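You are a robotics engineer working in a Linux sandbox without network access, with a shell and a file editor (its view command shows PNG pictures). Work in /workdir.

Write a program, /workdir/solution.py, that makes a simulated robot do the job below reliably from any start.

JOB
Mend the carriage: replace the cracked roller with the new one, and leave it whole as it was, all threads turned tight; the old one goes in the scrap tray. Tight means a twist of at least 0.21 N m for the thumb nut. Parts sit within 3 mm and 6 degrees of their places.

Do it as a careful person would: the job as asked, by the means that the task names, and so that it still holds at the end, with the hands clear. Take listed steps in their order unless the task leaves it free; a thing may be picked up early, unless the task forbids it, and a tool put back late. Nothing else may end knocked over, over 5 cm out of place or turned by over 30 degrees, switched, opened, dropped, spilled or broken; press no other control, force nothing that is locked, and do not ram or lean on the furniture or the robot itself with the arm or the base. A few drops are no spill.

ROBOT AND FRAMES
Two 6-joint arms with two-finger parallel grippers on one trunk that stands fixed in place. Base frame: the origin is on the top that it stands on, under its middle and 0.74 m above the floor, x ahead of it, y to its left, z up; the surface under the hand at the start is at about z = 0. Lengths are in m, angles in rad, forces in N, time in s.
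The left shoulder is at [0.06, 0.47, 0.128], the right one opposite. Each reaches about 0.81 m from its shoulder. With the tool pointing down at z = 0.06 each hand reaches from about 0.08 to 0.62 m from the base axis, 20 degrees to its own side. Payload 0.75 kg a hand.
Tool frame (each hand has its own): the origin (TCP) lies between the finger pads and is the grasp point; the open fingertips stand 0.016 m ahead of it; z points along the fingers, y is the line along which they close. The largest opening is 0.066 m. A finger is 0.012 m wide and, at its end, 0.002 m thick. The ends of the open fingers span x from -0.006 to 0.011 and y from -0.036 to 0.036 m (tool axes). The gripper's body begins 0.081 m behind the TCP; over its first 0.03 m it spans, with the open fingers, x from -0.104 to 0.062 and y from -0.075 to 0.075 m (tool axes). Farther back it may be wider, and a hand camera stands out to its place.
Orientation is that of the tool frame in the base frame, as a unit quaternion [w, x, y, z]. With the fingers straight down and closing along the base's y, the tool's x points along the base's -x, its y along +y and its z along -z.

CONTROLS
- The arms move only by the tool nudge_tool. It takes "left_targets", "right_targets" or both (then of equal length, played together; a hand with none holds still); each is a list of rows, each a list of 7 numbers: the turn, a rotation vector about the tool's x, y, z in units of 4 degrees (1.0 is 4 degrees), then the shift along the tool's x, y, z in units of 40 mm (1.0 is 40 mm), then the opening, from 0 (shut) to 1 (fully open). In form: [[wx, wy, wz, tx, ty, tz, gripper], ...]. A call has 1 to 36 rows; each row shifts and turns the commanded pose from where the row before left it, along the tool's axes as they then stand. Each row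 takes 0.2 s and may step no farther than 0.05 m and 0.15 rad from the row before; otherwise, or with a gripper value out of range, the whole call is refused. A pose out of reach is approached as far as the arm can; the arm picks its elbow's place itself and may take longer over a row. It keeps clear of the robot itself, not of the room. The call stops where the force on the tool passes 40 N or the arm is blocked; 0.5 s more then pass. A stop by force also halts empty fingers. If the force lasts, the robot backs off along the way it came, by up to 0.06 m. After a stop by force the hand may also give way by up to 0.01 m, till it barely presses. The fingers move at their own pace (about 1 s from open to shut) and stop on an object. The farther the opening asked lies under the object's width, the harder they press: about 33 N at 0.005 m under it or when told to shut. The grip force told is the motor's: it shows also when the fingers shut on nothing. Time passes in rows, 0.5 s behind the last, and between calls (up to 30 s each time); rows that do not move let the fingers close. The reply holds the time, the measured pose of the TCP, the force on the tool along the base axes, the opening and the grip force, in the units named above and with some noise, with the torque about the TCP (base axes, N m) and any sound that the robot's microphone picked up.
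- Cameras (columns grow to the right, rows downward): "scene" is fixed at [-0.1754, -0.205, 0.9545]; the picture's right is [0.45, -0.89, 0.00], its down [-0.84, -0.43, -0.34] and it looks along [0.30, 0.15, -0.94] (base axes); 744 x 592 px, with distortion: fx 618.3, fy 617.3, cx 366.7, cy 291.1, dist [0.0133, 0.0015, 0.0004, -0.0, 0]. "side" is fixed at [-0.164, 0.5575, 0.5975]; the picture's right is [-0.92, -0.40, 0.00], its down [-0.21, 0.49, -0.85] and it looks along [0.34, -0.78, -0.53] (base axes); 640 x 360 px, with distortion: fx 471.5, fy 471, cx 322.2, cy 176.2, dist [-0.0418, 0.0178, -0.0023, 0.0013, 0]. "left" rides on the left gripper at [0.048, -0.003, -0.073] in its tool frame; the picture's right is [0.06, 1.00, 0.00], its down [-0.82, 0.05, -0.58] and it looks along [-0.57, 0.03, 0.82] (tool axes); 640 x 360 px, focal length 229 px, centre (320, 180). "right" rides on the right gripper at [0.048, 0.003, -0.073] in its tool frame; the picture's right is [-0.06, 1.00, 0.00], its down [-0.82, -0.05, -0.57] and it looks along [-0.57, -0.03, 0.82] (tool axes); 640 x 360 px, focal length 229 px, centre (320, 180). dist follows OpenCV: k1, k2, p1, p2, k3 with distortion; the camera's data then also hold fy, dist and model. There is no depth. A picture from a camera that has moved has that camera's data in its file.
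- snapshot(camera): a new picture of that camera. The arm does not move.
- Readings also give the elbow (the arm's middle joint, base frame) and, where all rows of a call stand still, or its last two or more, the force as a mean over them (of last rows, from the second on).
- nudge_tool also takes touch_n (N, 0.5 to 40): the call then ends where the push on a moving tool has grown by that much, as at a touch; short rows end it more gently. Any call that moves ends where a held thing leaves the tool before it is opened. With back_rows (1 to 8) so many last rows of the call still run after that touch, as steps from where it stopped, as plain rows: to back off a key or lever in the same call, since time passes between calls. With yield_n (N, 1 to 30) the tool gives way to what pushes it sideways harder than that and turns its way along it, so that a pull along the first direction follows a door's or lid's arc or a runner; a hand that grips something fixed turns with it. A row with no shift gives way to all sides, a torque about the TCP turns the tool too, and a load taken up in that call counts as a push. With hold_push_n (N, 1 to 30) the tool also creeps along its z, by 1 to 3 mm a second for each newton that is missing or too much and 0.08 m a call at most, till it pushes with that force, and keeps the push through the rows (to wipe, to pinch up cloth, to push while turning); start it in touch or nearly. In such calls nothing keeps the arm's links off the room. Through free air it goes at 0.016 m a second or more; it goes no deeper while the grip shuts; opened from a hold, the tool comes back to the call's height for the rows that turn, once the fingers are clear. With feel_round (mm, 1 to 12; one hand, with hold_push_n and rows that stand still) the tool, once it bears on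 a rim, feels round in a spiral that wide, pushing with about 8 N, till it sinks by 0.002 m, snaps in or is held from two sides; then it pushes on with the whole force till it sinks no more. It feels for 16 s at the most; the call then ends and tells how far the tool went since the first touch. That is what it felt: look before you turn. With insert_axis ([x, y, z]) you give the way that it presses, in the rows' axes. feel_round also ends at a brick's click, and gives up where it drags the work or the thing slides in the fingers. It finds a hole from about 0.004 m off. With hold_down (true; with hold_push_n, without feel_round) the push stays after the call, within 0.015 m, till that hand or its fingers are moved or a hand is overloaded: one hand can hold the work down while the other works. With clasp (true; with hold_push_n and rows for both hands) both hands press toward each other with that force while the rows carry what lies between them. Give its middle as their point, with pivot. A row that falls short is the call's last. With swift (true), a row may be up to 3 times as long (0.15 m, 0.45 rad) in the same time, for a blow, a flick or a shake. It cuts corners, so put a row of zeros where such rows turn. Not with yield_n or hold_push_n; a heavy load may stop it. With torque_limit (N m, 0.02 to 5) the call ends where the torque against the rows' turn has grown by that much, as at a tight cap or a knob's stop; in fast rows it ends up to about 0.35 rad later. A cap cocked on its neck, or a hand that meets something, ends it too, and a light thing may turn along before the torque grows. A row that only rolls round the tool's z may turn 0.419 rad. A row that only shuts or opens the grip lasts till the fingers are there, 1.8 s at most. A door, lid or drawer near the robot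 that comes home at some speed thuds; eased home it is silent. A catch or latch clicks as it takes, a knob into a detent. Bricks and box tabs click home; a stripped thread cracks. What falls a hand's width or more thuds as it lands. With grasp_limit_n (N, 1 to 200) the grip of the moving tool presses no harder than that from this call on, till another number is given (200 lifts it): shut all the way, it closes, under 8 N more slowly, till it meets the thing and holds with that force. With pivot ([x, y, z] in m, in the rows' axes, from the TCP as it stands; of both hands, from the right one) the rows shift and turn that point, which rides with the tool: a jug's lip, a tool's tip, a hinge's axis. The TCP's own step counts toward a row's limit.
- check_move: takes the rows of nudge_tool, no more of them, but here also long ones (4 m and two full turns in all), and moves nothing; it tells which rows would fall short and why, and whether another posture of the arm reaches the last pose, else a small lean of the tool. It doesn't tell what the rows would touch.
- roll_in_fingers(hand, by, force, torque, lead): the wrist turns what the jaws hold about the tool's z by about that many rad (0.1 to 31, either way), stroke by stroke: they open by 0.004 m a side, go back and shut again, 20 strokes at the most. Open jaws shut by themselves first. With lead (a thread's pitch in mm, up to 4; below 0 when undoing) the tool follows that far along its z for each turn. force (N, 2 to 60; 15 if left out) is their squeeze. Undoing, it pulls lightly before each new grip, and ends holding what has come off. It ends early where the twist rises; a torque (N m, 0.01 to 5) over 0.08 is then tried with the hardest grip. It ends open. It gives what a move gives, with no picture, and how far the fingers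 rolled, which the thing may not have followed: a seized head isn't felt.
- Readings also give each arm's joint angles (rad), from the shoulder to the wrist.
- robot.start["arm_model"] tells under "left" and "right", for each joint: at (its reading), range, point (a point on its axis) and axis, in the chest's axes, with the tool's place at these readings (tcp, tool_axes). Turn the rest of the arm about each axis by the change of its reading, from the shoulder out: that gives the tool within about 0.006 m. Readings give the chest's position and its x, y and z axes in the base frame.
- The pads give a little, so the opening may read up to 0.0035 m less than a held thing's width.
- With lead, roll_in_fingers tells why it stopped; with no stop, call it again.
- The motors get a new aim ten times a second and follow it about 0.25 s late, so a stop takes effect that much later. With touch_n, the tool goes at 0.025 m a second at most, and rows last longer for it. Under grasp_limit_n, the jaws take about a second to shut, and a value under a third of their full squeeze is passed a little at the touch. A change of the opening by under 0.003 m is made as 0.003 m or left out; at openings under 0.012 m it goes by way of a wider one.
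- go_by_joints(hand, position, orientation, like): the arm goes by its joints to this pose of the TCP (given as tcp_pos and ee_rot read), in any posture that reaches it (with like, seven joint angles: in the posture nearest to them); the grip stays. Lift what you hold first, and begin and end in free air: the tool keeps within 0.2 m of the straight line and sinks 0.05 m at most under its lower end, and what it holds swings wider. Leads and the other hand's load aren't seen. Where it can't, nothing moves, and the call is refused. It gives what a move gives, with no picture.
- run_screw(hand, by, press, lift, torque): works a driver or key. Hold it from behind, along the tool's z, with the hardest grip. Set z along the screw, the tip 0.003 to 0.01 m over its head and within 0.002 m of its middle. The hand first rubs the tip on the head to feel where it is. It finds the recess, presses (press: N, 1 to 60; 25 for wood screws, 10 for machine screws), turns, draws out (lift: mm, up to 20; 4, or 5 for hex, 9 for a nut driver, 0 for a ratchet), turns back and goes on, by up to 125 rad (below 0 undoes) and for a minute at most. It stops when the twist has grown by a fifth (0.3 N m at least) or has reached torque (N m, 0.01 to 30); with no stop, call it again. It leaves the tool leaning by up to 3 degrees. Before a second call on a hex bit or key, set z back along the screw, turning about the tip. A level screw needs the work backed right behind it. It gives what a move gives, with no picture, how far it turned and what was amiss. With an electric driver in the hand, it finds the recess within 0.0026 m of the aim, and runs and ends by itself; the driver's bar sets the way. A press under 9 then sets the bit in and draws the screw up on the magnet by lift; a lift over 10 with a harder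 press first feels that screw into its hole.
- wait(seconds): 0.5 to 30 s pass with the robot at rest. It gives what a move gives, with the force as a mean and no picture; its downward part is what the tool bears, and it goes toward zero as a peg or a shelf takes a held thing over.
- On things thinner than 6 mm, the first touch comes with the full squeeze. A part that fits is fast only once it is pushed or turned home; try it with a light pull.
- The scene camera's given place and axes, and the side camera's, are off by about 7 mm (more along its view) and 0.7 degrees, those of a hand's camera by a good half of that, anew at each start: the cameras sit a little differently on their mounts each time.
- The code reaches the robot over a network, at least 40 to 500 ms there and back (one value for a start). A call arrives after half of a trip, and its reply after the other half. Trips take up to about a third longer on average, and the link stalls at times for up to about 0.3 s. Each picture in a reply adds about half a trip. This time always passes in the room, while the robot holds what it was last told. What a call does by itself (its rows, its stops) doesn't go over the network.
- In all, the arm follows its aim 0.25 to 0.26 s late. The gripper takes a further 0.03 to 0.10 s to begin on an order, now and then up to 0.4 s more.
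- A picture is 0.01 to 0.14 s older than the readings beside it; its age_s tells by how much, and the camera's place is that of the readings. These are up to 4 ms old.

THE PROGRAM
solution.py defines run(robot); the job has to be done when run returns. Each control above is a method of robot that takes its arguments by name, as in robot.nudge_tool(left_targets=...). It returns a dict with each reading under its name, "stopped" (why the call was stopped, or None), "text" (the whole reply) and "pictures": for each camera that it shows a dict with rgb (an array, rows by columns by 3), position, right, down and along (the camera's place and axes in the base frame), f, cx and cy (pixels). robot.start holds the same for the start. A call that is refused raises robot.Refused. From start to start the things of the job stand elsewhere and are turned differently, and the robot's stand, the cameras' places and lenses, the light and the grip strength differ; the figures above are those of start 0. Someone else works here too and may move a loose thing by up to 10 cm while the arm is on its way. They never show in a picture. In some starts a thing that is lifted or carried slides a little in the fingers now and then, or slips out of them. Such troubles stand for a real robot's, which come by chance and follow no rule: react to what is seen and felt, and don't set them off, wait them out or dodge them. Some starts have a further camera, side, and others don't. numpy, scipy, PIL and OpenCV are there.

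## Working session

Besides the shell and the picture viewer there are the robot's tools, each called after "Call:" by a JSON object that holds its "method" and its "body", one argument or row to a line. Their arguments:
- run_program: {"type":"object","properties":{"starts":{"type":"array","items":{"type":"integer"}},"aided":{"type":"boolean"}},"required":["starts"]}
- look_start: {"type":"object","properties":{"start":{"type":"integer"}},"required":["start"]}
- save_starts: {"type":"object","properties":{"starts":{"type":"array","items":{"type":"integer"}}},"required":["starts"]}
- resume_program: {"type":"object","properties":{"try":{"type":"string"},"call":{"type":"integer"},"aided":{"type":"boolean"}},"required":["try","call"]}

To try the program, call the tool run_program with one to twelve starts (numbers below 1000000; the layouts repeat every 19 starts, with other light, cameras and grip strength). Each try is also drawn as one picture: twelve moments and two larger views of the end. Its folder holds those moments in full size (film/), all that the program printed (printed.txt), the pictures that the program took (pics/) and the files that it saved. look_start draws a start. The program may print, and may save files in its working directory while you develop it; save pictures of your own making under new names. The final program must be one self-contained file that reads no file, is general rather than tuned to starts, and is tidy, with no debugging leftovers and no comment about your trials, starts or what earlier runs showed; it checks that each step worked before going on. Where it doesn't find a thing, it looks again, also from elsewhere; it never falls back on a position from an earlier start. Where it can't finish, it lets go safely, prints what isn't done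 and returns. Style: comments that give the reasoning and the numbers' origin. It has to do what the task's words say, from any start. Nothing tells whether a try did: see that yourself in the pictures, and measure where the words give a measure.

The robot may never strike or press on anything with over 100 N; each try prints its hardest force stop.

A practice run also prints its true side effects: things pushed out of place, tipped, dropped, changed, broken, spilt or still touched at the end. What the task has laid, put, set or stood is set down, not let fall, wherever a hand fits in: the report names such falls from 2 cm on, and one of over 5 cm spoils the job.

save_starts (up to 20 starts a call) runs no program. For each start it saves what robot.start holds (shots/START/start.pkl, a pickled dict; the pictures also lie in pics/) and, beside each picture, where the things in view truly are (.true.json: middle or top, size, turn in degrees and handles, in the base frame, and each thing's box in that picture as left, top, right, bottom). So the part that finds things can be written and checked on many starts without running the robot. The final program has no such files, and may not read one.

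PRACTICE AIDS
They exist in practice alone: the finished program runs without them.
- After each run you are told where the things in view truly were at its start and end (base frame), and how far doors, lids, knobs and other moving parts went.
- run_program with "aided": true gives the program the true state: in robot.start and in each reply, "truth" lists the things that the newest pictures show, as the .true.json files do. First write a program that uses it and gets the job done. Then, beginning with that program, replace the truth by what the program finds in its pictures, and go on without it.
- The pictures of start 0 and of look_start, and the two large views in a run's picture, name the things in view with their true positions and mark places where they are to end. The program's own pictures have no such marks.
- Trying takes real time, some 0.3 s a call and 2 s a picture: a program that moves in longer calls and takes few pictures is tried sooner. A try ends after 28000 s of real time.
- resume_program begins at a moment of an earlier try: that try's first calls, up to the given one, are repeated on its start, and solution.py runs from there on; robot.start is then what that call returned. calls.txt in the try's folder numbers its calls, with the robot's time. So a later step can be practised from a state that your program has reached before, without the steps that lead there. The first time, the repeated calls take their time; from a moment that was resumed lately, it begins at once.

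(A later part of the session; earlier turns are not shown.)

Call:
{"method": "run_program", "body": {
  "starts": [0,4,5,7,15,16],
  "aided": true
}}

```text
start 0: the program ran to its end; ended at 1032 s after 520 calls; force stops 0; side effects: none; picture: runs/010_start0/film.png
truly, at the start (base frame, m): roller middle [0.166, 0.1, 0.026], turned -90.0 degrees; roller middle [0.214, 0.1, 0.026], turned -90.0 degrees; roller middle [0.13, -0.077, 0.008], turned -24.0 degrees; roller middle [0.214, 0.02, 0.026], turned -90.0 degrees; cup deck middle [0.19, 0.06, 0.044], turned -90.0 degrees; rubber buffer middle [0.19, 0.13, 0.05], turned -90.0 degrees; rubber buffer middle [0.19, -0.01, 0.05], turned -90.0 degrees; thumb nut middle [0.19, 0.13, 0.065], turned -90.0 degrees; thumb nut middle [0.19, -0.01, 0.065], turned -90.0 degrees; cracked roller middle [0.166, 0.02, 0.026], turned -90.0 degrees; w scrap top [0.105, -0.311, 0.004], turned -115.0 degrees; leaflet middle [0.416, 0.025, 0.133], turned -94.0 degrees; carriage chassis middle [0.19, 0.06, 0.035], turned -90.0 degrees; scrap tray middle [0.105, -0.311, 0.013], turned -115.0 degrees
truly, at the end (base frame, m): roller middle [0.166, 0.1, 0.026], turned -90.0 degrees; roller middle [0.214, 0.1, 0.026], turned -91.0 degrees; roller middle [0.166, 0.02, 0.026], turned 7.0 degrees; roller middle [0.214, 0.019, 0.026], turned -88.0 degrees; cup deck middle [0.19, 0.06, 0.044], turned -91.0 degrees; rubber buffer middle [0.19, 0.13, 0.05], turned -91.0 degrees; rubber buffer middle [0.189, -0.011, 0.05], turned -73.0 degrees; thumb nut middle [0.19, 0.13, 0.065], turned 81.0 degrees; thumb nut middle [0.19, -0.01, 0.065], turned 85.0 degrees; cracked roller middle [0.106, -0.31, 0.012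], turned -30.0 degrees; w scrap top [0.105, -0.311, 0.004], turned -115.0 degrees; scrap tray middle [0.105, -0.311, 0.013], turned -115.0 degrees; green measure body middle [0.28, -0.725, 0.048], turned -102.0 degrees; carriage chassis middle [0.19, 0.06, 0.035], turned -90.0 degrees; red measure body middle [0.28, -0.815, 0.042], turned -82.0 degrees
DONE call 520 sim 1032.0 real 1847 cpu 27

start 4: the program ran to its end; ended at 915 s after 468 calls; force stops 1, the hardest at 46 N; side effects: none; picture: runs/010_start4/film.png
truly, at the start (base frame, m): roller middle [0.166, 0.1, 0.026], turned -90.0 degrees; roller middle [0.214, 0.1, 0.026], turned -90.0 degrees; roller middle [0.297, 0.106, 0.008], turned -116.0 degrees; roller middle [0.214, 0.02, 0.026], turned -90.0 degrees; cup deck middle [0.19, 0.06, 0.044], turned -90.0 degrees; rubber buffer middle [0.19, 0.13, 0.05], turned -90.0 degrees; rubber buffer middle [0.19, -0.01, 0.05], turned -90.0 degrees; thumb nut middle [0.19, 0.13, 0.065], turned -90.0 degrees; thumb nut middle [0.19, -0.01, 0.065], turned -90.0 degrees; cracked roller middle [0.166, 0.02, 0.026], turned -90.0 degrees; w scrap top [0.261, -0.201, 0.004], turned -92.0 degrees; scrap tray middle [0.261, -0.201, 0.013], turned -92.0 degrees; leaflet middle [0.486, 0.034, 0.133], turned -87.0 degrees; carriage chassis middle [0.19, 0.06, 0.035], turned -90.0 degrees
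truly, at the end (base frame, m): roller middle [0.167, 0.1, 0.026], turned -91.0 degrees; roller middle [0.215, 0.1, 0.026], turned -91.0 degrees; roller middle [0.165, 0.02, 0.026], turned -73.0 degrees; roller middle [0.214, 0.02, 0.026], turned -90.0 degrees; cup deck middle [0.19, 0.06, 0.044], turned 89.0 degrees; rubber buffer middle [0.19, 0.13, 0.05], turned -89.0 degrees; rubber buffer middle [0.189, -0.009, 0.05], turned -90.0 degrees; thumb nut middle [0.19, 0.13, 0.065], turned 83.0 degrees; thumb nut middle [0.19, -0.01, 0.065], turned -4.0 degrees; cracked roller middle [0.262, -0.203, 0.012], turned -15.0 degrees; w scrap top [0.261, -0.201, 0.004], turned -92.0 degrees; scrap tray middle [0.261, -0.201, 0.013], turned -92.0 degrees; green measure body middle [0.28, -0.725, 0.048], turned -102.0 degrees; short sight glass middle [0.155, -0.76, 0.018], turned 90.0 degrees; carriage chassis middle [0.19, 0.06, 0.035], turned -90.0 degrees; red measure body middle [0.28, -0.815, 0.042], turned -82.0 degrees
DONE call 468 sim 914.5 real 1698 cpu 27

start 5: the program ran to its end; ended at 965 s after 536 calls; force stops 0; side effects: none; picture: runs/010_start5/film.png
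truly, at the start (base frame, m): roller middle [0.166, 0.05, 0.026], turned -90.0 degrees; roller middle [0.214, 0.05, 0.026], turned -90.0 degrees; roller middle [0.173, -0.246, 0.008], turned -166.0 degrees; roller middle [0.214, -0.03, 0.026], turned -90.0 degrees; cup deck middle [0.19, 0.01, 0.044], turned -90.0 degrees; rubber buffer middle [0.19, 0.08, 0.05], turned -90.0 degrees; rubber buffer middle [0.19, -0.06, 0.05], turned -90.0 degrees; thumb nut middle [0.19, 0.08, 0.065], turned -90.0 degrees; thumb nut middle [0.19, -0.06, 0.065], turned -90.0 degrees; cracked roller middle [0.166, -0.03, 0.026], turned -90.0 degrees; w scrap top [0.256, -0.372, 0.004], turned -90.0 degrees; leaflet middle [0.389, -0.004, 0.133], turned -79.0 degrees; carriage chassis middle [0.19, 0.01, 0.035], turned -90.0 degrees; scrap tray middle [0.256, -0.372, 0.013], turned -90.0 degrees; green measure body middle [0.28, -0.775, 0.048], turned -102.0 degrees
truly, at the end (base frame, m): roller middle [0.166, 0.05, 0.026], turned -89.0 degrees; roller middle [0.214, 0.05, 0.026], turned -89.0 degrees; roller middle [0.166, -0.03, 0.026], turned -166.0 degrees; roller middle [0.213, -0.03, 0.026], turned -90.0 degrees; cup deck middle [0.19, 0.01, 0.044], turned -90.0 degrees; rubber buffer middle [0.19, 0.08, 0.05], turned -89.0 degrees; rubber buffer middle [0.189, -0.06, 0.05], turned -90.0 degrees; thumb nut middle [0.19, 0.08, 0.065], turned 76.0 degrees; thumb nut middle [0.19, -0.06, 0.065], turned 68.0 degrees; cracked roller middle [0.261, -0.376, 0.012], turned -165.0 degrees; w scrap top [0.256, -0.372, 0.004], turned -90.0 degrees; scrap tray middle [0.256, -0.372, 0.013], turned -90.0 degrees
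DONE call 536 sim 964.4 real 1761 cpu 26

start 7: the program ran to its end; ended at 1128 s after 577 calls; force stops 1, the hardest at 43 N; side effects: none; picture: runs/010_start7/film.png
truly, at the start (base frame, m): roller middle [0.166, 0.1, 0.026], turned -90.0 degrees; roller middle [0.214, 0.1, 0.026], turned -90.0 degrees; roller middle [0.064, 0.082, 0.008], turned 132.0 degrees; roller middle [0.214, 0.02, 0.026], turned -90.0 degrees; cup deck middle [0.19, 0.06, 0.044], turned -90.0 degrees; rubber buffer middle [0.19, 0.13, 0.05], turned -90.0 degrees; rubber buffer middle [0.19, -0.01, 0.05], turned -90.0 degrees; thumb nut middle [0.19, 0.13, 0.065], turned -90.0 degrees; thumb nut middle [0.19, -0.01, 0.065], turned -90.0 degrees; cracked roller middle [0.166, 0.02, 0.026], turned -90.0 degrees; w scrap top [0.32, -0.231, 0.004], turned -60.0 degrees; leaflet middle [0.388, 0.172, 0.133], turned -99.0 degrees; scrap tray middle [0.32, -0.231, 0.013], turned -60.0 degrees; carriage chassis middle [0.19, 0.06, 0.035], turned -90.0 degrees
truly, at the end (base frame, m): roller middle [0.166, 0.1, 0.026], turned -92.0 degrees; roller middle [0.214, 0.1, 0.026], turned -94.0 degrees; roller middle [0.166, 0.02, 0.026], turned -16.0 degrees; roller middle [0.214, 0.02, 0.026], turned -92.0 degrees; cup deck middle [0.189, 0.061, 0.044], turned -90.0 degrees; rubber buffer middle [0.191, 0.13, 0.05], turned -78.0 degrees; rubber buffer middle [0.189, -0.009, 0.05], turned -119.0 degrees; thumb nut middle [0.19, 0.13, 0.065], turned 77.0 degrees; thumb nut middle [0.19, -0.01, 0.065], turned 103.0 degrees; cracked roller middle [0.323, -0.229, 0.012], turned -112.0 degrees; w scrap top [0.32, -0.231, 0.004], turned -60.0 degrees; scrap tray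 middle [0.32, -0.231, 0.013], turned -60.0 degrees; leaflet middle [0.388, 0.172, 0.133], turned -99.0 degrees; carriage chassis middle [0.19, 0.06, 0.035], turned -90.0 degrees
DONE call 577 sim 1127.4 real 2057 cpu 33

start 15: the program ran to its end; ended at 819 s after 482 calls; force stops 0; side effects: none; picture: runs/010_start15/film.png
truly, at the start (base frame, m): roller middle [0.166, 0.0, 0.026], turned -90.0 degrees; roller middle [0.214, 0.0, 0.026], turned -90.0 degrees; roller middle [0.016, -0.139, 0.008], turned 154.0 degrees; roller middle [0.214, -0.08, 0.026], turned -90.0 degrees; cup deck middle [0.19, -0.04, 0.044], turned -90.0 degrees; rubber buffer middle [0.19, 0.03, 0.05], turned -90.0 degrees; rubber buffer middle [0.19, -0.11, 0.05], turned -90.0 degrees; thumb nut middle [0.19, 0.03, 0.065], turned -90.0 degrees; thumb nut middle [0.19, -0.11, 0.065], turned -90.0 degrees; cracked roller middle [0.166, -0.08, 0.026], turned -90.0 degrees; w scrap top [0.061, -0.267, 0.004], turned 84.0 degrees; green measure body middle [0.28, -0.825, 0.048], turned -102.0 degrees; scrap tray middle [0.061, -0.267, 0.013], turned 84.0 degrees
truly, at the end (base frame, m): roller middle [0.166, 0.0, 0.026], turned -91.0 degrees; roller middle [0.214, 0.0, 0.026], turned -92.0 degrees; roller middle [0.166, -0.08, 0.026], turned -10.0 degrees; roller middle [0.214, -0.08, 0.026], turned -91.0 degrees; cup deck middle [0.191, -0.039, 0.044], turned -90.0 degrees; rubber buffer middle [0.19, 0.03, 0.05], turned -89.0 degrees; rubber buffer middle [0.19, -0.109, 0.05], turned -90.0 degrees; thumb nut middle [0.19, 0.03, 0.065], turned -9.0 degrees; thumb nut middle [0.19, -0.11, 0.065], turned 99.0 degrees; cracked roller middle [0.062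, -0.266, 0.012], turned -14.0 degrees; w scrap top [0.061, -0.267, 0.004], turned 84.0 degrees; scrap tray middle [0.061, -0.267, 0.013], turned 84.0 degrees; carriage chassis middle [0.19, -0.04, 0.035], turned -90.0 degrees; leaflet middle [0.416, -0.024, 0.133], turned -90.0 degrees
DONE call 482 sim 819.1 real 1585 cpu 29

start 16: the program ran to its end; ended at 891 s after 520 calls; force stops 0; side effects: none; picture: runs/010_start16/film.png
truly, at the start (base frame, m): roller middle [0.166, 0.1, 0.026], turned -90.0 degrees; roller middle [0.214, 0.1, 0.026], turned -90.0 degrees; roller middle [0.092, -0.122, 0.008], turned -180.0 degrees; roller middle [0.214, 0.02, 0.026], turned -90.0 degrees; cup deck middle [0.19, 0.06, 0.044], turned -90.0 degrees; rubber buffer middle [0.19, 0.13, 0.05], turned -90.0 degrees; rubber buffer middle [0.19, -0.01, 0.05], turned -90.0 degrees; thumb nut middle [0.19, 0.13, 0.065], turned -90.0 degrees; thumb nut middle [0.19, -0.01, 0.065], turned -90.0 degrees; cracked roller middle [0.166, 0.02, 0.026], turned -90.0 degrees; w scrap top [0.243, -0.176, 0.004], turned 126.0 degrees; scrap tray middle [0.243, -0.176, 0.013], turned 126.0 degrees; leaflet middle [0.46, -0.038, 0.133], turned -94.0 degrees; carriage chassis middle [0.19, 0.06, 0.035], turned -90.0 degrees
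truly, at the end (base frame, m): roller middle [0.167, 0.1, 0.026], turned -91.0 degrees; roller middle [0.214, 0.1, 0.026], turned -90.0 degrees; roller middle [0.166, 0.02, 0.026], turned -151.0 degrees; roller middle [0.214, 0.02, 0.026], turned -90.0 degrees; cup deck middle [0.19, 0.06, 0.044], turned -90.0 degrees; rubber buffer middle [0.191, 0.13, 0.05], turned -91.0 degrees; rubber buffer middle [0.189, -0.01, 0.05], turned -89.0 degrees; thumb nut middle [0.19, 0.13, 0.065], turned -27.0 degrees; thumb nut middle [0.19, -0.01, 0.065], turned 90.0 degrees; cracked roller middle [0.253, -0.172, 0.012], turned 14.0 degrees; w scrap top [0.244, -0.176, 0.004], turned 126.0 degrees; scrap tray middle [0.244, -0.176, 0.013], turned 126.0 degrees; green measure body middle [0.28, -0.725, 0.048], turned -102.0 degrees; carriage chassis middle [0.19, 0.06, 0.035], turned -90.0 degrees; red measure body middle [0.28, -0.815, 0.042], turned -82.0 degrees
DONE call 520 sim 890.7 real 1636 cpu 26
```

```bash
cd /workdir && for s in 0 4 5 7 15 16; do echo "== $s"; grep -n "!\|again\|twists\|SLID\|SEARCH\|bare\|settle False\|orange" runs/010_start$s/log.txt | grep -v "twist\b.*torque_limit" | sed 's/  */ /g' | cut -c1-230; done
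```

```text
== 0
158:[202 454s] orange [0.11 0.99 1. 1. ]
254:[301 628s] settle False in 8 off [ 0.9 -2.4 -1.7] tilt [-0.3 -0.5]
312:[367 732s] settle False in 8 off [ 0.3 0.1 -1.3] tilt [-0.6 -0.3]
354:[427 851s] ! nudge_tool {'torque_limit': 0.18} -> stopped in row 11 (right hand): the torque grew by the amount asked; the commanded pose is now the measured one {}
362:[435 865s] twists [0.42] true [ 0. -70. 57.] tilt 0 yaw 175.0
414:[500 1000s] ! nudge_tool {'torque_limit': 0.18} -> stopped in row 10 (left hand): the torque grew by the amount asked; the commanded pose is now the measured one {}
422:[518 1025s] twists [0.18 0.27 0.28 0.16 0.18 0.2 0.33 0.26 0.42] true [ 0. 70. 57.] tilt 0 yaw 171.0
== 4
161:[195 422s] orange [0. 1. 1. 1.]
213:[251 523s] ! nudge_tool {} -> stopped in row 3 (left hand): the force on the tool passed its limit at 46 N (the readings are from after the stop); the commanded pose is now the measured one {'stops so far': '1, the hardest at 
214:the left hand met something; trying again
215:[252 525s] ! nudge_tool {} -> None {'stops so far': '1, the hardest at 46 N'}
217:[253 527s] ! nudge_tool {} -> None {'stops so far': '1, the hardest at 46 N'}
220:[255 530s] ! nudge_tool {} -> None {'stops so far': '1, the hardest at 46 N'}
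221:[256 531s] ! nudge_tool {} -> None {'stops so far': '1, the hardest at 46 N'}
222:[257 532s] ! nudge_tool {} -> None {'stops so far': '1, the hardest at 46 N'}
223:[258 533s] ! nudge_tool {} -> None {'stops so far': '1, the hardest at 46 N'}
224:[259 534s] ! nudge_tool {} -> None {'stops so far': '1, the hardest at 46 N'}
225:[260 536s] ! nudge_tool {} -> None {'stops so far': '1, the hardest at 46 N'}
226:[261 537s] ! nudge_tool {} -> None {'stops so far': '1, the hardest at 46 N'}
227:[262 538s] ! nudge_tool {} -> None {'stops so far': '1, the hardest at 46 N'}
228:[262 538s] settle False in 8 off [ 0.1 0.7 -2.1] tilt [3.1 0.7]
230:[263 538s] held deck [ 0.3 0.6 64.4] tilt [-3.1 -0.6] yaw -4.5 hand [ 0.1 0.3 24.6] [-6.2 1.1] SLID shares [0.88] true [ 0. 0. 65.] tilt 3 yaw 175.0
231:[264 540s] ! nudge_tool {} -> None {'stops so far': '1, the hardest at 46 N'}
232:[265 541s] ! nudge_tool {} -> None {'stops so far': '1, the hardest at 46 N'}
234:[266 543s] ! nudge_tool {} -> None {'stops so far': '1, the hardest at 46 N'}
238:[268 547s] ! nudge_tool {} -> None {'stops so far': '1, the hardest at 46 N'}
242:[270 548s] ! nudge_tool {} -> None {'stops so far': '1, the hardest at 46 N'}
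243:[271 550s] ! nudge_tool {} -> None {'stops so far': '1, the hardest at 46 N'}
247:[272 556s] ! nudge_tool {} -> None {'stops so far': '1, the hardest at 46 N'}
251:[274 558s] ! nudge_tool {} -> None {'stops so far': '1, the hardest at 46 N'}
253:[275 560s] ! nudge_tool {'touch_n': 20} -> None {'stops so far': '1, the hardest at 46 N'}
254:[276 561s] ! nudge_tool {} -> None {'stops so far': '1, the hardest at 46 N'}
256:[277 562s] ! nudge_tool {} -> None {'stops so far': '1, the hardest at 46 N'}
258:[278 564s] ! nudge_tool {} -> None {'stops so far': '1, the hardest at 46 N'}
262:[280 569s] ! nudge_tool {} -> None {'stops so far': '1, the hardest at 46 N'}
265:[282 571s] ! nudge_tool {} -> None {'stops so far': '1, the hardest at 46 N'}
266:[283 572s] ! nudge_tool {} -> None {'stops so far': '1, the hardest at 46 N'}
270:[285 574s] ! nudge_tool {} -> None {'stops so far': '1, the hardest at 46 N'}
271:[286 575s] ! nudge_tool {} -> None {'stops so far': '1, the hardest at 46 N'}
273:[287 577s] ! nudge_tool {} -> None {'stops so far': '1, the hardest at 46 N'}
277:[289 580s] ! nudge_tool {} -> None {'stops so far': '1, the hardest at 46 N'}
281:[291 582s] ! nudge_tool {} -> None {'stops so far': '1, the hardest at 46 N'}
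282:[292 584s] ! nudge_tool {} -> None {'stops so far': '1, the hardest at 46 N'}
286:[293 588s] ! nudge_tool {} -> None {'stops so far': '1, the hardest at 46 N'}
287:[294 593s] ! nudge_tool {} -> None {'stops so far': '1, the hardest at 46 N'}
291:[296 595s] ! nudge_tool {} -> None {'stops so far': '1, the hardest at 46 N'}
292:[297 596s] ! nudge_tool {} -> None {'stops so far': '1, the hardest at 46 N'}
294:[298 598s] ! nudge_tool {'touch_n': 20} -> None {'stops so far': '1, the hardest at 46 N'}
296:[299 600s] ! nudge_tool {} -> None {'stops so far': '1, the hardest at 46 N'}
298:[300 602s] ! nudge_tool {} -> None {'stops so far': '1, the hardest at 46 N'}
302:[302 608s] ! nudge_tool {} -> None {'stops so far': '1, the hardest at 46 N'}
305:[304 609s] ! nudge_tool {} -> None {'stops so far': '1, the hardest at 46 N'}
309:[306 611s] ! nudge_tool {} -> None {'stops so far': '1, the hardest at 46 N'}
310:[307 612s] ! nudge_tool {} -> None {'stops so far': '1, the hardest at 46 N'}
311:[308 614s] ! nudge_tool {} -> None {'stops so far': '1, the hardest at 46 N'}
312:[309 615s] ! nudge_tool {} -> None {'stops so far': '1, the hardest at 46 N'}
313:[310 616s] ! nudge_tool {} -> None {'stops so far': '1, the hardest at 46 N'}
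314:[311 617s] ! nudge_tool {} -> None {'stops so far': '1, the hardest at 46 N'}
315:[312 618s] ! nudge_tool {} -> None {'stops so far': '1, the hardest at 46 N'}
317:[313 620s] ! nudge_tool {} -> None {'stops so far': '1, the hardest at 46 N'}
321:[315 623s] ! nudge_tool {} -> None {'stops so far': '1, the hardest at 46 N'}
325:[317 625s] ! nudge_tool {} -> None {'stops so far': '1, the hardest at 46 N'}
326:[318 627s] ! nudge_tool {} -> None {'stops so far': '1, the hardest at 46 N'}
331:[319 630s] ! nudge_tool {} -> None {'stops so far': '1, the hardest at 46 N'}
335:[321 633s] ! nudge_tool {} -> None {'stops so far': '1, the hardest at 46 N'}
337:[322 635s] ! nudge_tool {'touch_n': 20} -> None {'stops so far': '1, the hardest at 46 N'}
338:[323 636s] ! nudge_tool {} -> None {'stops so far': '1, the hardest at 46 N'}
340:[324 638s] ! nudge_tool {} -> None {'stops so far': '1, the hardest at 46 N'}
342:[325 640s] ! nudge_tool {} -> None {'stops so far': '1, the hardest at 46 N'}
346:[327 644s] ! nudge_tool {} -> None {'stops so far': '1, the hardest at 46 N'}
349:[329 646s] ! nudge_tool {} -> None {'stops so far': '1, the hardest at 46 N'}
350:[330 647s] ! nudge_tool {} -> None {'stops so far': '1, the hardest at 46 N'}
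351:[331 648s] ! nudge_tool {} -> None {'stops so far': '1, the hardest at 46 N'}
355:[333 650s] ! nudge_tool {} -> None {'stops so far': '1, the hardest at 46 N'}
357:[334 652s] ! nudge_tool {} -> None {'stops so far': '1, the hardest at 46 N'}
361:[336 657s] ! nudge_tool {} -> None {'stops so far': '1, the hardest at 46 N'}
362:[337 658s] ! nudge_tool {} -> None {'stops so far': '1, the hardest at 46 N'}
363:[338 660s] ! nudge_tool {} -> None {'stops so far': '1, the hardest at 46 N'}
364:[339 664s] ! nudge_tool {} -> None {'stops so far': '1, the hardest at 46 N'}
368:[341 666s] ! nudge_tool {} -> None {'stops so far': '1, the hardest at 46 N'}
369:[342 668s] ! nudge_tool {} -> None {'stops so far': '1, the hardest at 46 N'}
370:[343 669s] ! nudge_tool {} -> None {'stops so far': '1, the hardest at 46 N'}
372:[344 671s] ! nudge_tool {'touch_n': 20} -> None {'stops so far': '1, the hardest at 46 N'}
373:[345 672s] ! nudge_tool {} -> None {'stops so far': '1, the hardest at 46 N'}
375:[346 673s] ! nudge_tool {} -> None {'stops so far': '1, the hardest at 46 N'}
377:[347 675s] ! nudge_tool {} -> None {'stops so far': '1, the hardest at 46 N'}
379:[348 677s] ! nudge_tool {} -> None {'stops so far': '1, the hardest at 46 N'}
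381:[349 680s] ! nudge_tool {'torque_limit': 0.18} -> None {'stops so far': '1, the hardest at 46 N'}
383:[350 681s] ! nudge_tool {} -> None {'stops so far': '1, the hardest at 46 N'}
384:[351 685s] ! nudge_tool {} -> None {'stops so far': '1, the hardest at 46 N'}
386:[352 686s] ! nudge_tool {} -> None {'stops so far': '1, the hardest at 46 N'}
388:[353 689s] ! nudge_tool {'torque_limit': 0.18} -> None {'stops so far': '1, the hardest at 46 N'}
390:[354 690s] ! nudge_tool {} -> None {'stops so far': '1, the hardest at 46 N'}
391:[355 694s] ! nudge_tool {} -> None {'stops so far': '1, the hardest at 46 N'}
393:[356 695s] ! nudge_tool {} -> None {'stops so far': '1, the hardest at 46 N'}
395:[357 698s] ! nudge_tool {'torque_limit': 0.18} -> None {'stops so far': '1, the hardest at 46 N'}
397:[358 700s] ! nudge_tool {} -> None {'stops so far': '1, the hardest at 46 N'}
398:[359 703s] ! nudge_tool {} -> None {'stops so far': '1, the hardest at 46 N'}
400:[360 704s] ! nudge_tool {} -> None {'stops so far': '1, the hardest at 46 N'}
402:[361 708s] ! nudge_tool {'torque_limit': 0.18} -> None {'stops so far': '1, the hardest at 46 N'}
404:[362 709s] ! nudge_tool {} -> None {'stops so far': '1, the hardest at 46 N'}
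405:[363 712s] ! nudge_tool {} -> None {'stops so far': '1, the hardest at 46 N'}
407:[364 713s] ! nudge_tool {} -> None {'stops so far': '1, the hardest at 46 N'}
409:[365 717s] ! nudge_tool {'torque_limit': 0.18} -> None {'stops so far': '1, the hardest at 46 N'}
411:[366 718s] ! nudge_tool {} -> None {'stops so far': '1, the hardest at 46 N'}
412:[367 721s] ! nudge_tool {} -> None {'stops so far': '1, the hardest at 46 N'}
414:[368 722s] ! nudge_tool {} -> None {'stops so far': '1, the hardest at 46 N'}
416:[369 726s] ! nudge_tool {'torque_limit': 0.18} -> None {'stops so far': '1, the hardest at 46 N'}
418:[370 727s] ! nudge_tool {} -> None {'stops so far': '1, the hardest at 46 N'}
419:[371 730s] ! nudge_tool {} -> None {'stops so far': '1, the hardest at 46 N'}
421:[372 732s] ! nudge_tool {} -> None {'stops so far': '1, the hardest at 46 N'}
423:[373 735s] ! nudge_tool {'torque_limit': 0.18} -> None {'stops so far': '1, the hardest at 46 N'}
425:[374 736s] ! nudge_tool {} -> None {'stops so far': '1, the hardest at 46 N'}
426:[375 739s] ! nudge_tool {} -> None {'stops so far': '1, the hardest at 46 N'}
428:[376 741s] ! nudge_tool {} -> None {'stops so far': '1, the hardest at 46 N'}
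430:[377 744s] ! nudge_tool {'torque_limit': 0.18} -> stopped in row 11 (right hand): the torque grew by the amount asked; the commanded pose is now the measured one {'stops so far': '1, the hardest at 46 N'}
432:[378 745s] ! nudge_tool {} -> None {'stops so far': '1, the hardest at 46 N'}
434:[379 749s] ! nudge_tool {} -> None {'stops so far': '1, the hardest at 46 N'}
437:[381 751s] ! nudge_tool {} -> None {'stops so far': '1, the hardest at 46 N'}
438:[382 753s] ! nudge_tool {} -> None {'stops so far': '1, the hardest at 46 N'}
439:[383 754s] ! nudge_tool {} -> None {'stops so far': '1, the hardest at 46 N'}
441:[384 756s] ! nudge_tool {'touch_n': 20} -> None {'stops so far': '1, the hardest at 46 N'}
442:[385 757s] ! nudge_tool {} -> None {'stops so far': '1, the hardest at 46 N'}
444:[386 758s] ! nudge_tool {} -> None {'stops so far': '1, the hardest at 46 N'}
446:[387 759s] ! nudge_tool {} -> None {'stops so far': '1, the hardest at 46 N'}
447:[388 760s] ! nudge_tool {} -> None {'stops so far': '1, the hardest at 46 N'}
448:[389 761s] ! nudge_tool {} -> None {'stops so far': '1, the hardest at 46 N'}
449:[390 762s] ! nudge_tool {} -> None {'stops so far': '1, the hardest at 46 N'}
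450:[391 764s] ! nudge_tool {} -> None {'stops so far': '1, the hardest at 46 N'}
451:[392 764s] ! nudge_tool {} -> None {'stops so far': '1, the hardest at 46 N'}
452:[393 765s] ! nudge_tool {} -> None {'stops so far': '1, the hardest at 46 N'}
453:[394 766s] ! nudge_tool {} -> None {'stops so far': '1, the hardest at 46 N'}
454:[395 768s] ! nudge_tool {} -> None {'stops so far': '1, the hardest at 46 N'}
455:[395 768s] twists [0.3 0.31 0.17 0.14 0.16 0.32 0.17 0.5 ] true [ 0. -70. 57.] tilt 0 yaw 86.0
456:[396 770s] ! nudge_tool {} -> None {'stops so far': '1, the hardest at 46 N'}
461:[397 775s] ! nudge_tool {} -> None {'stops so far': '1, the hardest at 46 N'}
462:[398 778s] ! nudge_tool {} -> None {'stops so far': '1, the hardest at 46 N'}
466:[400 780s] ! nudge_tool {} -> None {'stops so far': '1, the hardest at 46 N'}
467:[401 782s] ! nudge_tool {} -> None {'stops so far': '1, the hardest at 46 N'}
469:[402 784s] ! nudge_tool {'touch_n': 20} -> None {'stops so far': '1, the hardest at 46 N'}
470:[403 785s] ! nudge_tool {} -> None {'stops so far': '1, the hardest at 46 N'}
472:[404 787s] ! nudge_tool {} -> None {'stops so far': '1, the hardest at 46 N'}
474:[405 789s] ! nudge_tool {} -> None {'stops so far': '1, the hardest at 46 N'}
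478:[407 794s] ! nudge_tool {} -> None {'stops so far': '1, the hardest at 46 N'}
481:[409 795s] ! nudge_tool {} -> None {'stops so far': '1, the hardest at 46 N'}
482:[410 796s] ! nudge_tool {} -> None {'stops so far': '1, the hardest at 46 N'}
483:[411 798s] ! nudge_tool {} -> None {'stops so far': '1, the hardest at 46 N'}
484:[412 799s] ! nudge_tool {} -> None {'stops so far': '1, the hardest at 46 N'}
485:[413 800s] ! nudge_tool {} -> None {'stops so far': '1, the hardest at 46 N'}
489:[415 802s] ! nudge_tool {} -> None {'stops so far': '1, the hardest at 46 N'}
491:[416 804s] ! nudge_tool {} -> None {'stops so far': '1, the hardest at 46 N'}
495:[418 809s] ! nudge_tool {} -> None {'stops so far': '1, the hardest at 46 N'}
496:[419 810s] ! nudge_tool {} -> None {'stops so far': '1, the hardest at 46 N'}
497:[420 812s] ! nudge_tool {} -> None {'stops so far': '1, the hardest at 46 N'}
498:[421 816s] ! nudge_tool {} -> None {'stops so far': '1, the hardest at 46 N'}
502:[423 818s] ! nudge_tool {} -> None {'stops so far': '1, the hardest at 46 N'}
504:[424 820s] ! nudge_tool {'touch_n': 20} -> None {'stops so far': '1, the hardest at 46 N'}
506:[425 822s] ! nudge_tool {} -> None {'stops so far': '1, the hardest at 46 N'}
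508:[426 824s] ! nudge_tool {} -> None {'stops so far': '1, the hardest at 46 N'}
510:[427 825s] ! nudge_tool {} -> None {'stops so far': '1, the hardest at 46 N'}
512:[428 828s] ! nudge_tool {'torque_limit': 0.18} -> None {'stops so far': '1, the hardest at 46 N'}
514:[429 830s] ! nudge_tool {} -> None {'stops so far': '1, the hardest at 46 N'}
515:[430 833s] ! nudge_tool {} -> None {'stops so far': '1, the hardest at 46 N'}
517:[431 834s] ! nudge_tool {} -> None {'stops so far': '1, the hardest at 46 N'}
519:[432 838s] ! nudge_tool {'torque_limit': 0.18} -> None {'stops so far': '1, the hardest at 46 N'}
521:[433 839s] ! nudge_tool {} -> None {'stops so far': '1, the hardest at 46 N'}
522:[434 842s] ! nudge_tool {} -> None {'stops so far': '1, the hardest at 46 N'}
524:[435 844s] ! nudge_tool {} -> None {'stops so far': '1, the hardest at 46 N'}
526:[436 847s] ! nudge_tool {'torque_limit': 0.18} -> None {'stops so far': '1, the hardest at 46 N'}
528:[437 848s] ! nudge_tool {} -> None {'stops so far': '1, the hardest at 46 N'}
529:[438 852s] ! nudge_tool {} -> None {'stops so far': '1, the hardest at 46 N'}
531:[439 853s] ! nudge_tool {} -> None {'stops so far': '1, the hardest at 46 N'}
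533:[440 856s] ! nudge_tool {'torque_limit': 0.18} -> None {'stops so far': '1, the hardest at 46 N'}
535:[441 857s] ! nudge_tool {} -> None {'stops so far': '1, the hardest at 46 N'}
536:[442 861s] ! nudge_tool {} -> None {'stops so far': '1, the hardest at 46 N'}
< truncated lines 178-321 >
...udge_tool {'torque_limit': 0.18} -> None {'stops so far': '1, the hardest at 43 N'}
474:[427 843s] ! nudge_tool {} -> None {'stops so far': '1, the hardest at 43 N'}
475:[428 846s] ! nudge_tool {} -> None {'stops so far': '1, the hardest at 43 N'}
477:[429 848s] ! nudge_tool {} -> None {'stops so far': '1, the hardest at 43 N'}
479:[430 850s] ! nudge_tool {'torque_limit': 0.18} -> None {'stops so far': '1, the hardest at 43 N'}
481:[431 852s] ! nudge_tool {} -> None {'stops so far': '1, the hardest at 43 N'}
482:[432 854s] ! nudge_tool {} -> None {'stops so far': '1, the hardest at 43 N'}
484:[433 856s] ! nudge_tool {} -> None {'stops so far': '1, the hardest at 43 N'}
486:[434 858s] ! nudge_tool {'torque_limit': 0.18} -> None {'stops so far': '1, the hardest at 43 N'}
488:[435 860s] ! nudge_tool {} -> None {'stops so far': '1, the hardest at 43 N'}
489:[436 862s] ! nudge_tool {} -> None {'stops so far': '1, the hardest at 43 N'}
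490:[437 864s] ! nudge_tool {} -> None {'stops so far': '1, the hardest at 43 N'}
492:[438 865s] ! nudge_tool {} -> None {'stops so far': '1, the hardest at 43 N'}
494:[439 868s] ! nudge_tool {'torque_limit': 0.18} -> None {'stops so far': '1, the hardest at 43 N'}
496:[440 869s] ! nudge_tool {} -> None {'stops so far': '1, the hardest at 43 N'}
497:[441 871s] ! nudge_tool {} -> None {'stops so far': '1, the hardest at 43 N'}
498:[442 873s] ! nudge_tool {} -> None {'stops so far': '1, the hardest at 43 N'}
499:[443 874s] ! nudge_tool {} -> None {'stops so far': '1, the hardest at 43 N'}
500:[444 875s] ! nudge_tool {} -> None {'stops so far': '1, the hardest at 43 N'}
502:[445 877s] ! nudge_tool {} -> None {'stops so far': '1, the hardest at 43 N'}
504:[446 879s] ! nudge_tool {'torque_limit': 0.18} -> None {'stops so far': '1, the hardest at 43 N'}
506:[447 881s] ! nudge_tool {} -> None {'stops so far': '1, the hardest at 43 N'}
507:[448 883s] ! nudge_tool {} -> None {'stops so far': '1, the hardest at 43 N'}
509:[449 885s] ! nudge_tool {} -> None {'stops so far': '1, the hardest at 43 N'}
511:[450 887s] ! nudge_tool {'torque_limit': 0.18} -> None {'stops so far': '1, the hardest at 43 N'}
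513:[451 889s] ! nudge_tool {} -> None {'stops so far': '1, the hardest at 43 N'}
514:[452 891s] ! nudge_tool {} -> None {'stops so far': '1, the hardest at 43 N'}
515:[453 893s] ! nudge_tool {} -> None {'stops so far': '1, the hardest at 43 N'}
517:[454 894s] ! nudge_tool {} -> None {'stops so far': '1, the hardest at 43 N'}
519:[455 897s] ! nudge_tool {'torque_limit': 0.18} -> None {'stops so far': '1, the hardest at 43 N'}
521:[456 898s] ! nudge_tool {} -> None {'stops so far': '1, the hardest at 43 N'}
522:[457 901s] ! nudge_tool {} -> None {'stops so far': '1, the hardest at 43 N'}
524:[458 902s] ! nudge_tool {} -> None {'stops so far': '1, the hardest at 43 N'}
526:[459 905s] ! nudge_tool {'torque_limit': 0.18} -> None {'stops so far': '1, the hardest at 43 N'}
528:[460 906s] ! nudge_tool {} -> None {'stops so far': '1, the hardest at 43 N'}
529:[461 908s] ! nudge_tool {} -> None {'stops so far': '1, the hardest at 43 N'}
530:[462 910s] ! nudge_tool {} -> None {'stops so far': '1, the hardest at 43 N'}
532:[463 911s] ! nudge_tool {} -> None {'stops so far': '1, the hardest at 43 N'}
534:[464 914s] ! nudge_tool {'torque_limit': 0.18} -> None {'stops so far': '1, the hardest at 43 N'}
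536:[465 916s] ! nudge_tool {} -> None {'stops so far': '1, the hardest at 43 N'}
537:[466 918s] ! nudge_tool {} -> None {'stops so far': '1, the hardest at 43 N'}
538:[467 920s] ! nudge_tool {} -> None {'stops so far': '1, the hardest at 43 N'}
540:[468 921s] ! nudge_tool {} -> None {'stops so far': '1, the hardest at 43 N'}
542:[469 924s] ! nudge_tool {'torque_limit': 0.18} -> None {'stops so far': '1, the hardest at 43 N'}
544:[470 925s] ! nudge_tool {} -> None {'stops so far': '1, the hardest at 43 N'}
545:[471 928s] ! nudge_tool {} -> None {'stops so far': '1, the hardest at 43 N'}
547:[472 929s] ! nudge_tool {} -> None {'stops so far': '1, the hardest at 43 N'}
549:[473 931s] ! nudge_tool {'torque_limit': 0.18} -> stopped in row 6 (right hand): the torque grew by the amount asked; the commanded pose is now the measured one {'stops so far': '1, the hardest at 43 N'}
551:[474 933s] ! nudge_tool {} -> None {'stops so far': '1, the hardest at 43 N'}
553:[475 936s] ! nudge_tool {} -> None {'stops so far': '1, the hardest at 43 N'}
556:[477 938s] ! nudge_tool {} -> None {'stops so far': '1, the hardest at 43 N'}
557:[478 939s] ! nudge_tool {} -> None {'stops so far': '1, the hardest at 43 N'}
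558:[479 941s] ! nudge_tool {} -> None {'stops so far': '1, the hardest at 43 N'}
560:[480 943s] ! nudge_tool {'touch_n': 20} -> None {'stops so far': '1, the hardest at 43 N'}
561:[481 944s] ! nudge_tool {} -> None {'stops so far': '1, the hardest at 43 N'}
562:[482 946s] ! nudge_tool {} -> None {'stops so far': '1, the hardest at 43 N'}
563:[483 947s] ! nudge_tool {} -> None {'stops so far': '1, the hardest at 43 N'}
565:[484 948s] ! nudge_tool {} -> None {'stops so far': '1, the hardest at 43 N'}
567:[485 949s] ! nudge_tool {} -> None {'stops so far': '1, the hardest at 43 N'}
568:[486 950s] ! nudge_tool {} -> None {'stops so far': '1, the hardest at 43 N'}
569:[487 951s] ! nudge_tool {} -> None {'stops so far': '1, the hardest at 43 N'}
570:[488 952s] ! nudge_tool {} -> None {'stops so far': '1, the hardest at 43 N'}
571:[489 954s] ! nudge_tool {} -> None {'stops so far': '1, the hardest at 43 N'}
572:[489 954s] twists [0.37 0.15 0.16 0.41] true [ 0. -70. 57.] tilt 0 yaw 193.0
573:[490 956s] ! nudge_tool {} -> None {'stops so far': '1, the hardest at 43 N'}
578:[491 961s] ! nudge_tool {} -> None {'stops so far': '1, the hardest at 43 N'}
579:[492 966s] ! nudge_tool {} -> None {'stops so far': '1, the hardest at 43 N'}
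583:[494 968s] ! nudge_tool {} -> None {'stops so far': '1, the hardest at 43 N'}
584:[495 969s] ! nudge_tool {} -> None {'stops so far': '1, the hardest at 43 N'}
586:[496 971s] ! nudge_tool {'touch_n': 20} -> None {'stops so far': '1, the hardest at 43 N'}
587:[497 972s] ! nudge_tool {} -> None {'stops so far': '1, the hardest at 43 N'}
588:[498 974s] ! nudge_tool {} -> None {'stops so far': '1, the hardest at 43 N'}
589:[499 975s] ! nudge_tool {} -> None {'stops so far': '1, the hardest at 43 N'}
590:[500 977s] ! nudge_tool {} -> None {'stops so far': '1, the hardest at 43 N'}
592:[501 978s] ! nudge_tool {} -> None {'stops so far': '1, the hardest at 43 N'}
594:[502 980s] ! nudge_tool {} -> None {'stops so far': '1, the hardest at 43 N'}
598:[504 985s] ! nudge_tool {} -> None {'stops so far': '1, the hardest at 43 N'}
601:[506 987s] ! nudge_tool {} -> None {'stops so far': '1, the hardest at 43 N'}
602:[507 988s] ! nudge_tool {} -> None {'stops so far': '1, the hardest at 43 N'}
603:[508 990s] ! nudge_tool {} -> None {'stops so far': '1, the hardest at 43 N'}
604:[509 991s] ! nudge_tool {} -> None {'stops so far': '1, the hardest at 43 N'}
605:[510 992s] ! nudge_tool {} -> None {'stops so far': '1, the hardest at 43 N'}
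609:[512 994s] ! nudge_tool {} -> None {'stops so far': '1, the hardest at 43 N'}
610:[513 996s] ! nudge_tool {} -> None {'stops so far': '1, the hardest at 43 N'}
611:[514 997s] ! nudge_tool {} -> None {'stops so far': '1, the hardest at 43 N'}
613:[515 999s] ! nudge_tool {} -> None {'stops so far': '1, the hardest at 43 N'}
617:[517 1004s] ! nudge_tool {} -> None {'stops so far': '1, the hardest at 43 N'}
618:[518 1006s] ! nudge_tool {} -> None {'stops so far': '1, the hardest at 43 N'}
619:[519 1008s] ! nudge_tool {} -> None {'stops so far': '1, the hardest at 43 N'}
620:[520 1013s] ! nudge_tool {} -> None {'stops so far': '1, the hardest at 43 N'}
624:[522 1015s] ! nudge_tool {} -> None {'stops so far': '1, the hardest at 43 N'}
625:[523 1016s] ! nudge_tool {} -> None {'stops so far': '1, the hardest at 43 N'}
627:[524 1018s] ! nudge_tool {'touch_n': 20} -> None {'stops so far': '1, the hardest at 43 N'}
629:[525 1020s] ! nudge_tool {} -> None {'stops so far': '1, the hardest at 43 N'}
631:[526 1022s] ! nudge_tool {} -> None {'stops so far': '1, the hardest at 43 N'}
633:[527 1024s] ! nudge_tool {} -> None {'stops so far': '1, the hardest at 43 N'}
635:[528 1027s] ! nudge_tool {'torque_limit': 0.18} -> None {'stops so far': '1, the hardest at 43 N'}
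637:[529 1028s] ! nudge_tool {} -> None {'stops so far': '1, the hardest at 43 N'}
638:[530 1032s] ! nudge_tool {} -> None {'stops so far': '1, the hardest at 43 N'}
640:[531 1033s] ! nudge_tool {} -> None {'stops so far': '1, the hardest at 43 N'}
642:[532 1037s] ! nudge_tool {'torque_limit': 0.18} -> None {'stops so far': '1, the hardest at 43 N'}
644:[533 1038s] ! nudge_tool {} -> None {'stops so far': '1, the hardest at 43 N'}
645:[534 1042s] ! nudge_tool {} -> None {'stops so far': '1, the hardest at 43 N'}
647:[535 1043s] ! nudge_tool {} -> None {'stops so far': '1, the hardest at 43 N'}
649:[536 1046s] ! nudge_tool {'torque_limit': 0.18} -> None {'stops so far': '1, the hardest at 43 N'}
651:[537 1048s] ! nudge_tool {} -> None {'stops so far': '1, the hardest at 43 N'}
652:[538 1051s] ! nudge_tool {} -> None {'stops so far': '1, the hardest at 43 N'}
654:[539 1052s] ! nudge_tool {} -> None {'stops so far': '1, the hardest at 43 N'}
656:[540 1056s] ! nudge_tool {'torque_limit': 0.18} -> None {'stops so far': '1, the hardest at 43 N'}
658:[541 1057s] ! nudge_tool {} -> None {'stops so far': '1, the hardest at 43 N'}
659:[542 1060s] ! nudge_tool {} -> None {'stops so far': '1, the hardest at 43 N'}
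661:[543 1062s] ! nudge_tool {} -> None {'stops so far': '1, the hardest at 43 N'}
663:[544 1065s] ! nudge_tool {'torque_limit': 0.18} -> None {'stops so far': '1, the hardest at 43 N'}
665:[545 1067s] ! nudge_tool {} -> None {'stops so far': '1, the hardest at 43 N'}
666:[546 1070s] ! nudge_tool {} -> None {'stops so far': '1, the hardest at 43 N'}
668:[547 1071s] ! nudge_tool {} -> None {'stops so far': '1, the hardest at 43 N'}
670:[548 1075s] ! nudge_tool {'torque_limit': 0.18} -> None {'stops so far': '1, the hardest at 43 N'}
672:[549 1076s] ! nudge_tool {} -> None {'stops so far': '1, the hardest at 43 N'}
673:[550 1080s] ! nudge_tool {} -> None {'stops so far': '1, the hardest at 43 N'}
675:[551 1081s] ! nudge_tool {} -> None {'stops so far': '1, the hardest at 43 N'}
677:[552 1084s] ! nudge_tool {'torque_limit': 0.18} -> None {'stops so far': '1, the hardest at 43 N'}
679:[553 1086s] ! nudge_tool {} -> None {'stops so far': '1, the hardest at 43 N'}
680:[554 1089s] ! nudge_tool {} -> None {'stops so far': '1, the hardest at 43 N'}
682:[555 1090s] ! nudge_tool {} -> None {'stops so far': '1, the hardest at 43 N'}
684:[556 1094s] ! nudge_tool {'torque_limit': 0.18} -> stopped in row 11 (left hand): the torque grew by the amount asked; the commanded pose is now the measured one {'stops so far': '1, the hardest at 43 N'}
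686:[557 1095s] ! nudge_tool {} -> None {'stops so far': '1, the hardest at 43 N'}
688:[558 1100s] ! nudge_tool {} -> None {'stops so far': '1, the hardest at 43 N'}
691:[560 1102s] ! nudge_tool {} -> None {'stops so far': '1, the hardest at 43 N'}
692:[561 1103s] ! nudge_tool {} -> None {'stops so far': '1, the hardest at 43 N'}
694:[562 1106s] ! nudge_tool {'touch_n': 20} -> None {'stops so far': '1, the hardest at 43 N'}
696:[563 1107s] ! nudge_tool {} -> None {'stops so far': '1, the hardest at 43 N'}
698:[564 1108s] ! nudge_tool {} -> None {'stops so far': '1, the hardest at 43 N'}
699:[565 1109s] ! nudge_tool {} -> None {'stops so far': '1, the hardest at 43 N'}
700:[566 1110s] ! nudge_tool {} -> None {'stops so far': '1, the hardest at 43 N'}
701:[567 1112s] ! nudge_tool {} -> None {'stops so far': '1, the hardest at 43 N'}
702:[568 1112s] ! nudge_tool {} -> None {'stops so far': '1, the hardest at 43 N'}
703:[569 1114s] ! nudge_tool {} -> None {'stops so far': '1, the hardest at 43 N'}
704:[570 1115s] ! nudge_tool {} -> None {'stops so far': '1, the hardest at 43 N'}
705:[571 1116s] ! nudge_tool {} -> None {'stops so far': '1, the hardest at 43 N'}
706:[572 1117s] ! nudge_tool {} -> None {'stops so far': '1, the hardest at 43 N'}
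707:[573 1118s] ! nudge_tool {} -> None {'stops so far': '1, the hardest at 43 N'}
708:[574 1119s] ! nudge_tool {} -> None {'stops so far': '1, the hardest at 43 N'}
709:[575 1120s] ! nudge_tool {} -> None {'stops so far': '1, the hardest at 43 N'}
710:[575 1120s] twists [0.37 0.31 0.36 0.35 0.32 0.26 0.25 0.13 0.27 0.31 0.5 ] true [ 0. 70. 57.] tilt 0 yaw 167.0
711:[576 1122s] ! nudge_tool {} -> None {'stops so far': '1, the hardest at 43 N'}
712:[577 1127s] ! nudge_tool {} -> None {'stops so far': '1, the hardest at 43 N'}
== 15
159:[192 365s] bare False
165:[201 383s] orange [0.08 1. 1. 1. ]
250:[282 504s] held left buffer [ 0.1 68. 41.5] tilt [ 0.3 10.7] yaw 0.7 hand [-2.3 -0.1 20.8] [-11.7 -0.5] SLID shares [0.47 0.58 0.49 0.52] true [ 0. 70. 43.] tilt 1 yaw 0.0
251:[284 507s] SEARCH left buffer
338:[390 668s] ! nudge_tool {'torque_limit': 0.18} -> stopped in row 11 (right hand): the torque grew by the amount asked; the commanded pose is now the measured one {}
346:[400 680s] twists [0.25 0.31 0.46] true [ 0. -70. 57.] tilt 0 yaw 189.0
398:[462 793s] ! nudge_tool {'torque_limit': 0.18} -> stopped in row 12 (left hand): the torque grew by the amount asked; the commanded pose is now the measured one {}
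406:[480 812s] twists [0.32 0.36 0.27 0.28 0.23 0.16 0.18 0.3 0.27 0.4 ] true [ 0. 70. 57.] tilt 0 yaw 81.0
== 16
155:[193 377s] held deck [-0.7 3. 69.4] tilt [ 0.3 -0. ] yaw -0.6 hand [ 1.3 -0.2 23. ] [ 0.3 -0.9] SLID shares [0.88] true [ 0. 3. 70.] tilt 0 yaw -1.0
161:[202 400s] orange [0.01 1. 1. 1. ]
189:[234 451s] settle False in 8 off [-0.7 -1.5 0.5] tilt [ 0.5 -0.1]
209:[254 480s] held deck [ 62.6 233. 14.3] tilt [0.3 0.1] yaw -1.4 hand [ 2.5 0.2 25.3] [0.2 0.5] SLID shares [0.99] true [ 62. 232. 14.] tilt 0 yaw -1.0
264:[321 563s] held left buffer [ 0.6 66.7 40.3] tilt [0.1 2.1] yaw -0.6 hand [-3.1 0.2 20.9] [-3.8 0.1] SLID shares [0.7 0.64 0.74 0.5 ] true [ 1. 69. 43.] tilt 2 yaw 0.0
297:[355 610s] held right buffer [ -0.5 -70.1 43.1] tilt [ 0.2 -4.7] yaw 0.7 hand [-0.5 -0.1 19.5] [-6.2 0. ] SLID shares [0.67 0.62 0.67 0.73] true [ 0. -71. 43.] tilt 2 yaw 2.0
349:[430 738s] ! nudge_tool {'torque_limit': 0.18} -> stopped in row 11 (right hand): the torque grew by the amount asked; the commanded pose is now the measured one {}
357:[443 754s] twists [0.21 0.23 0.15 0.21 0.18 0.41] true [ 0. -70. 57.] tilt 0 yaw 180.0
369:[453 772s] held left thumb nut [-12.7 177.3 16.6] tilt [-0.3 1.7] yaw -0.1 hand [ 0.7 0. 18.4] [-1.3 0.2] SLID shares [0.87] true [-13. 177. 16.] tilt 0 yaw 110.0
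409:[506 870s] ! nudge_tool {'torque_limit': 0.18} -> stopped in row 11 (left hand): the torque grew by the amount asked; the commanded pose is now the measured one {}
417:[518 885s] twists [0.26 0.25 0.14 0.26 0.38] true [ 0. 70. 57.] tilt 0 yaw 63.0
```

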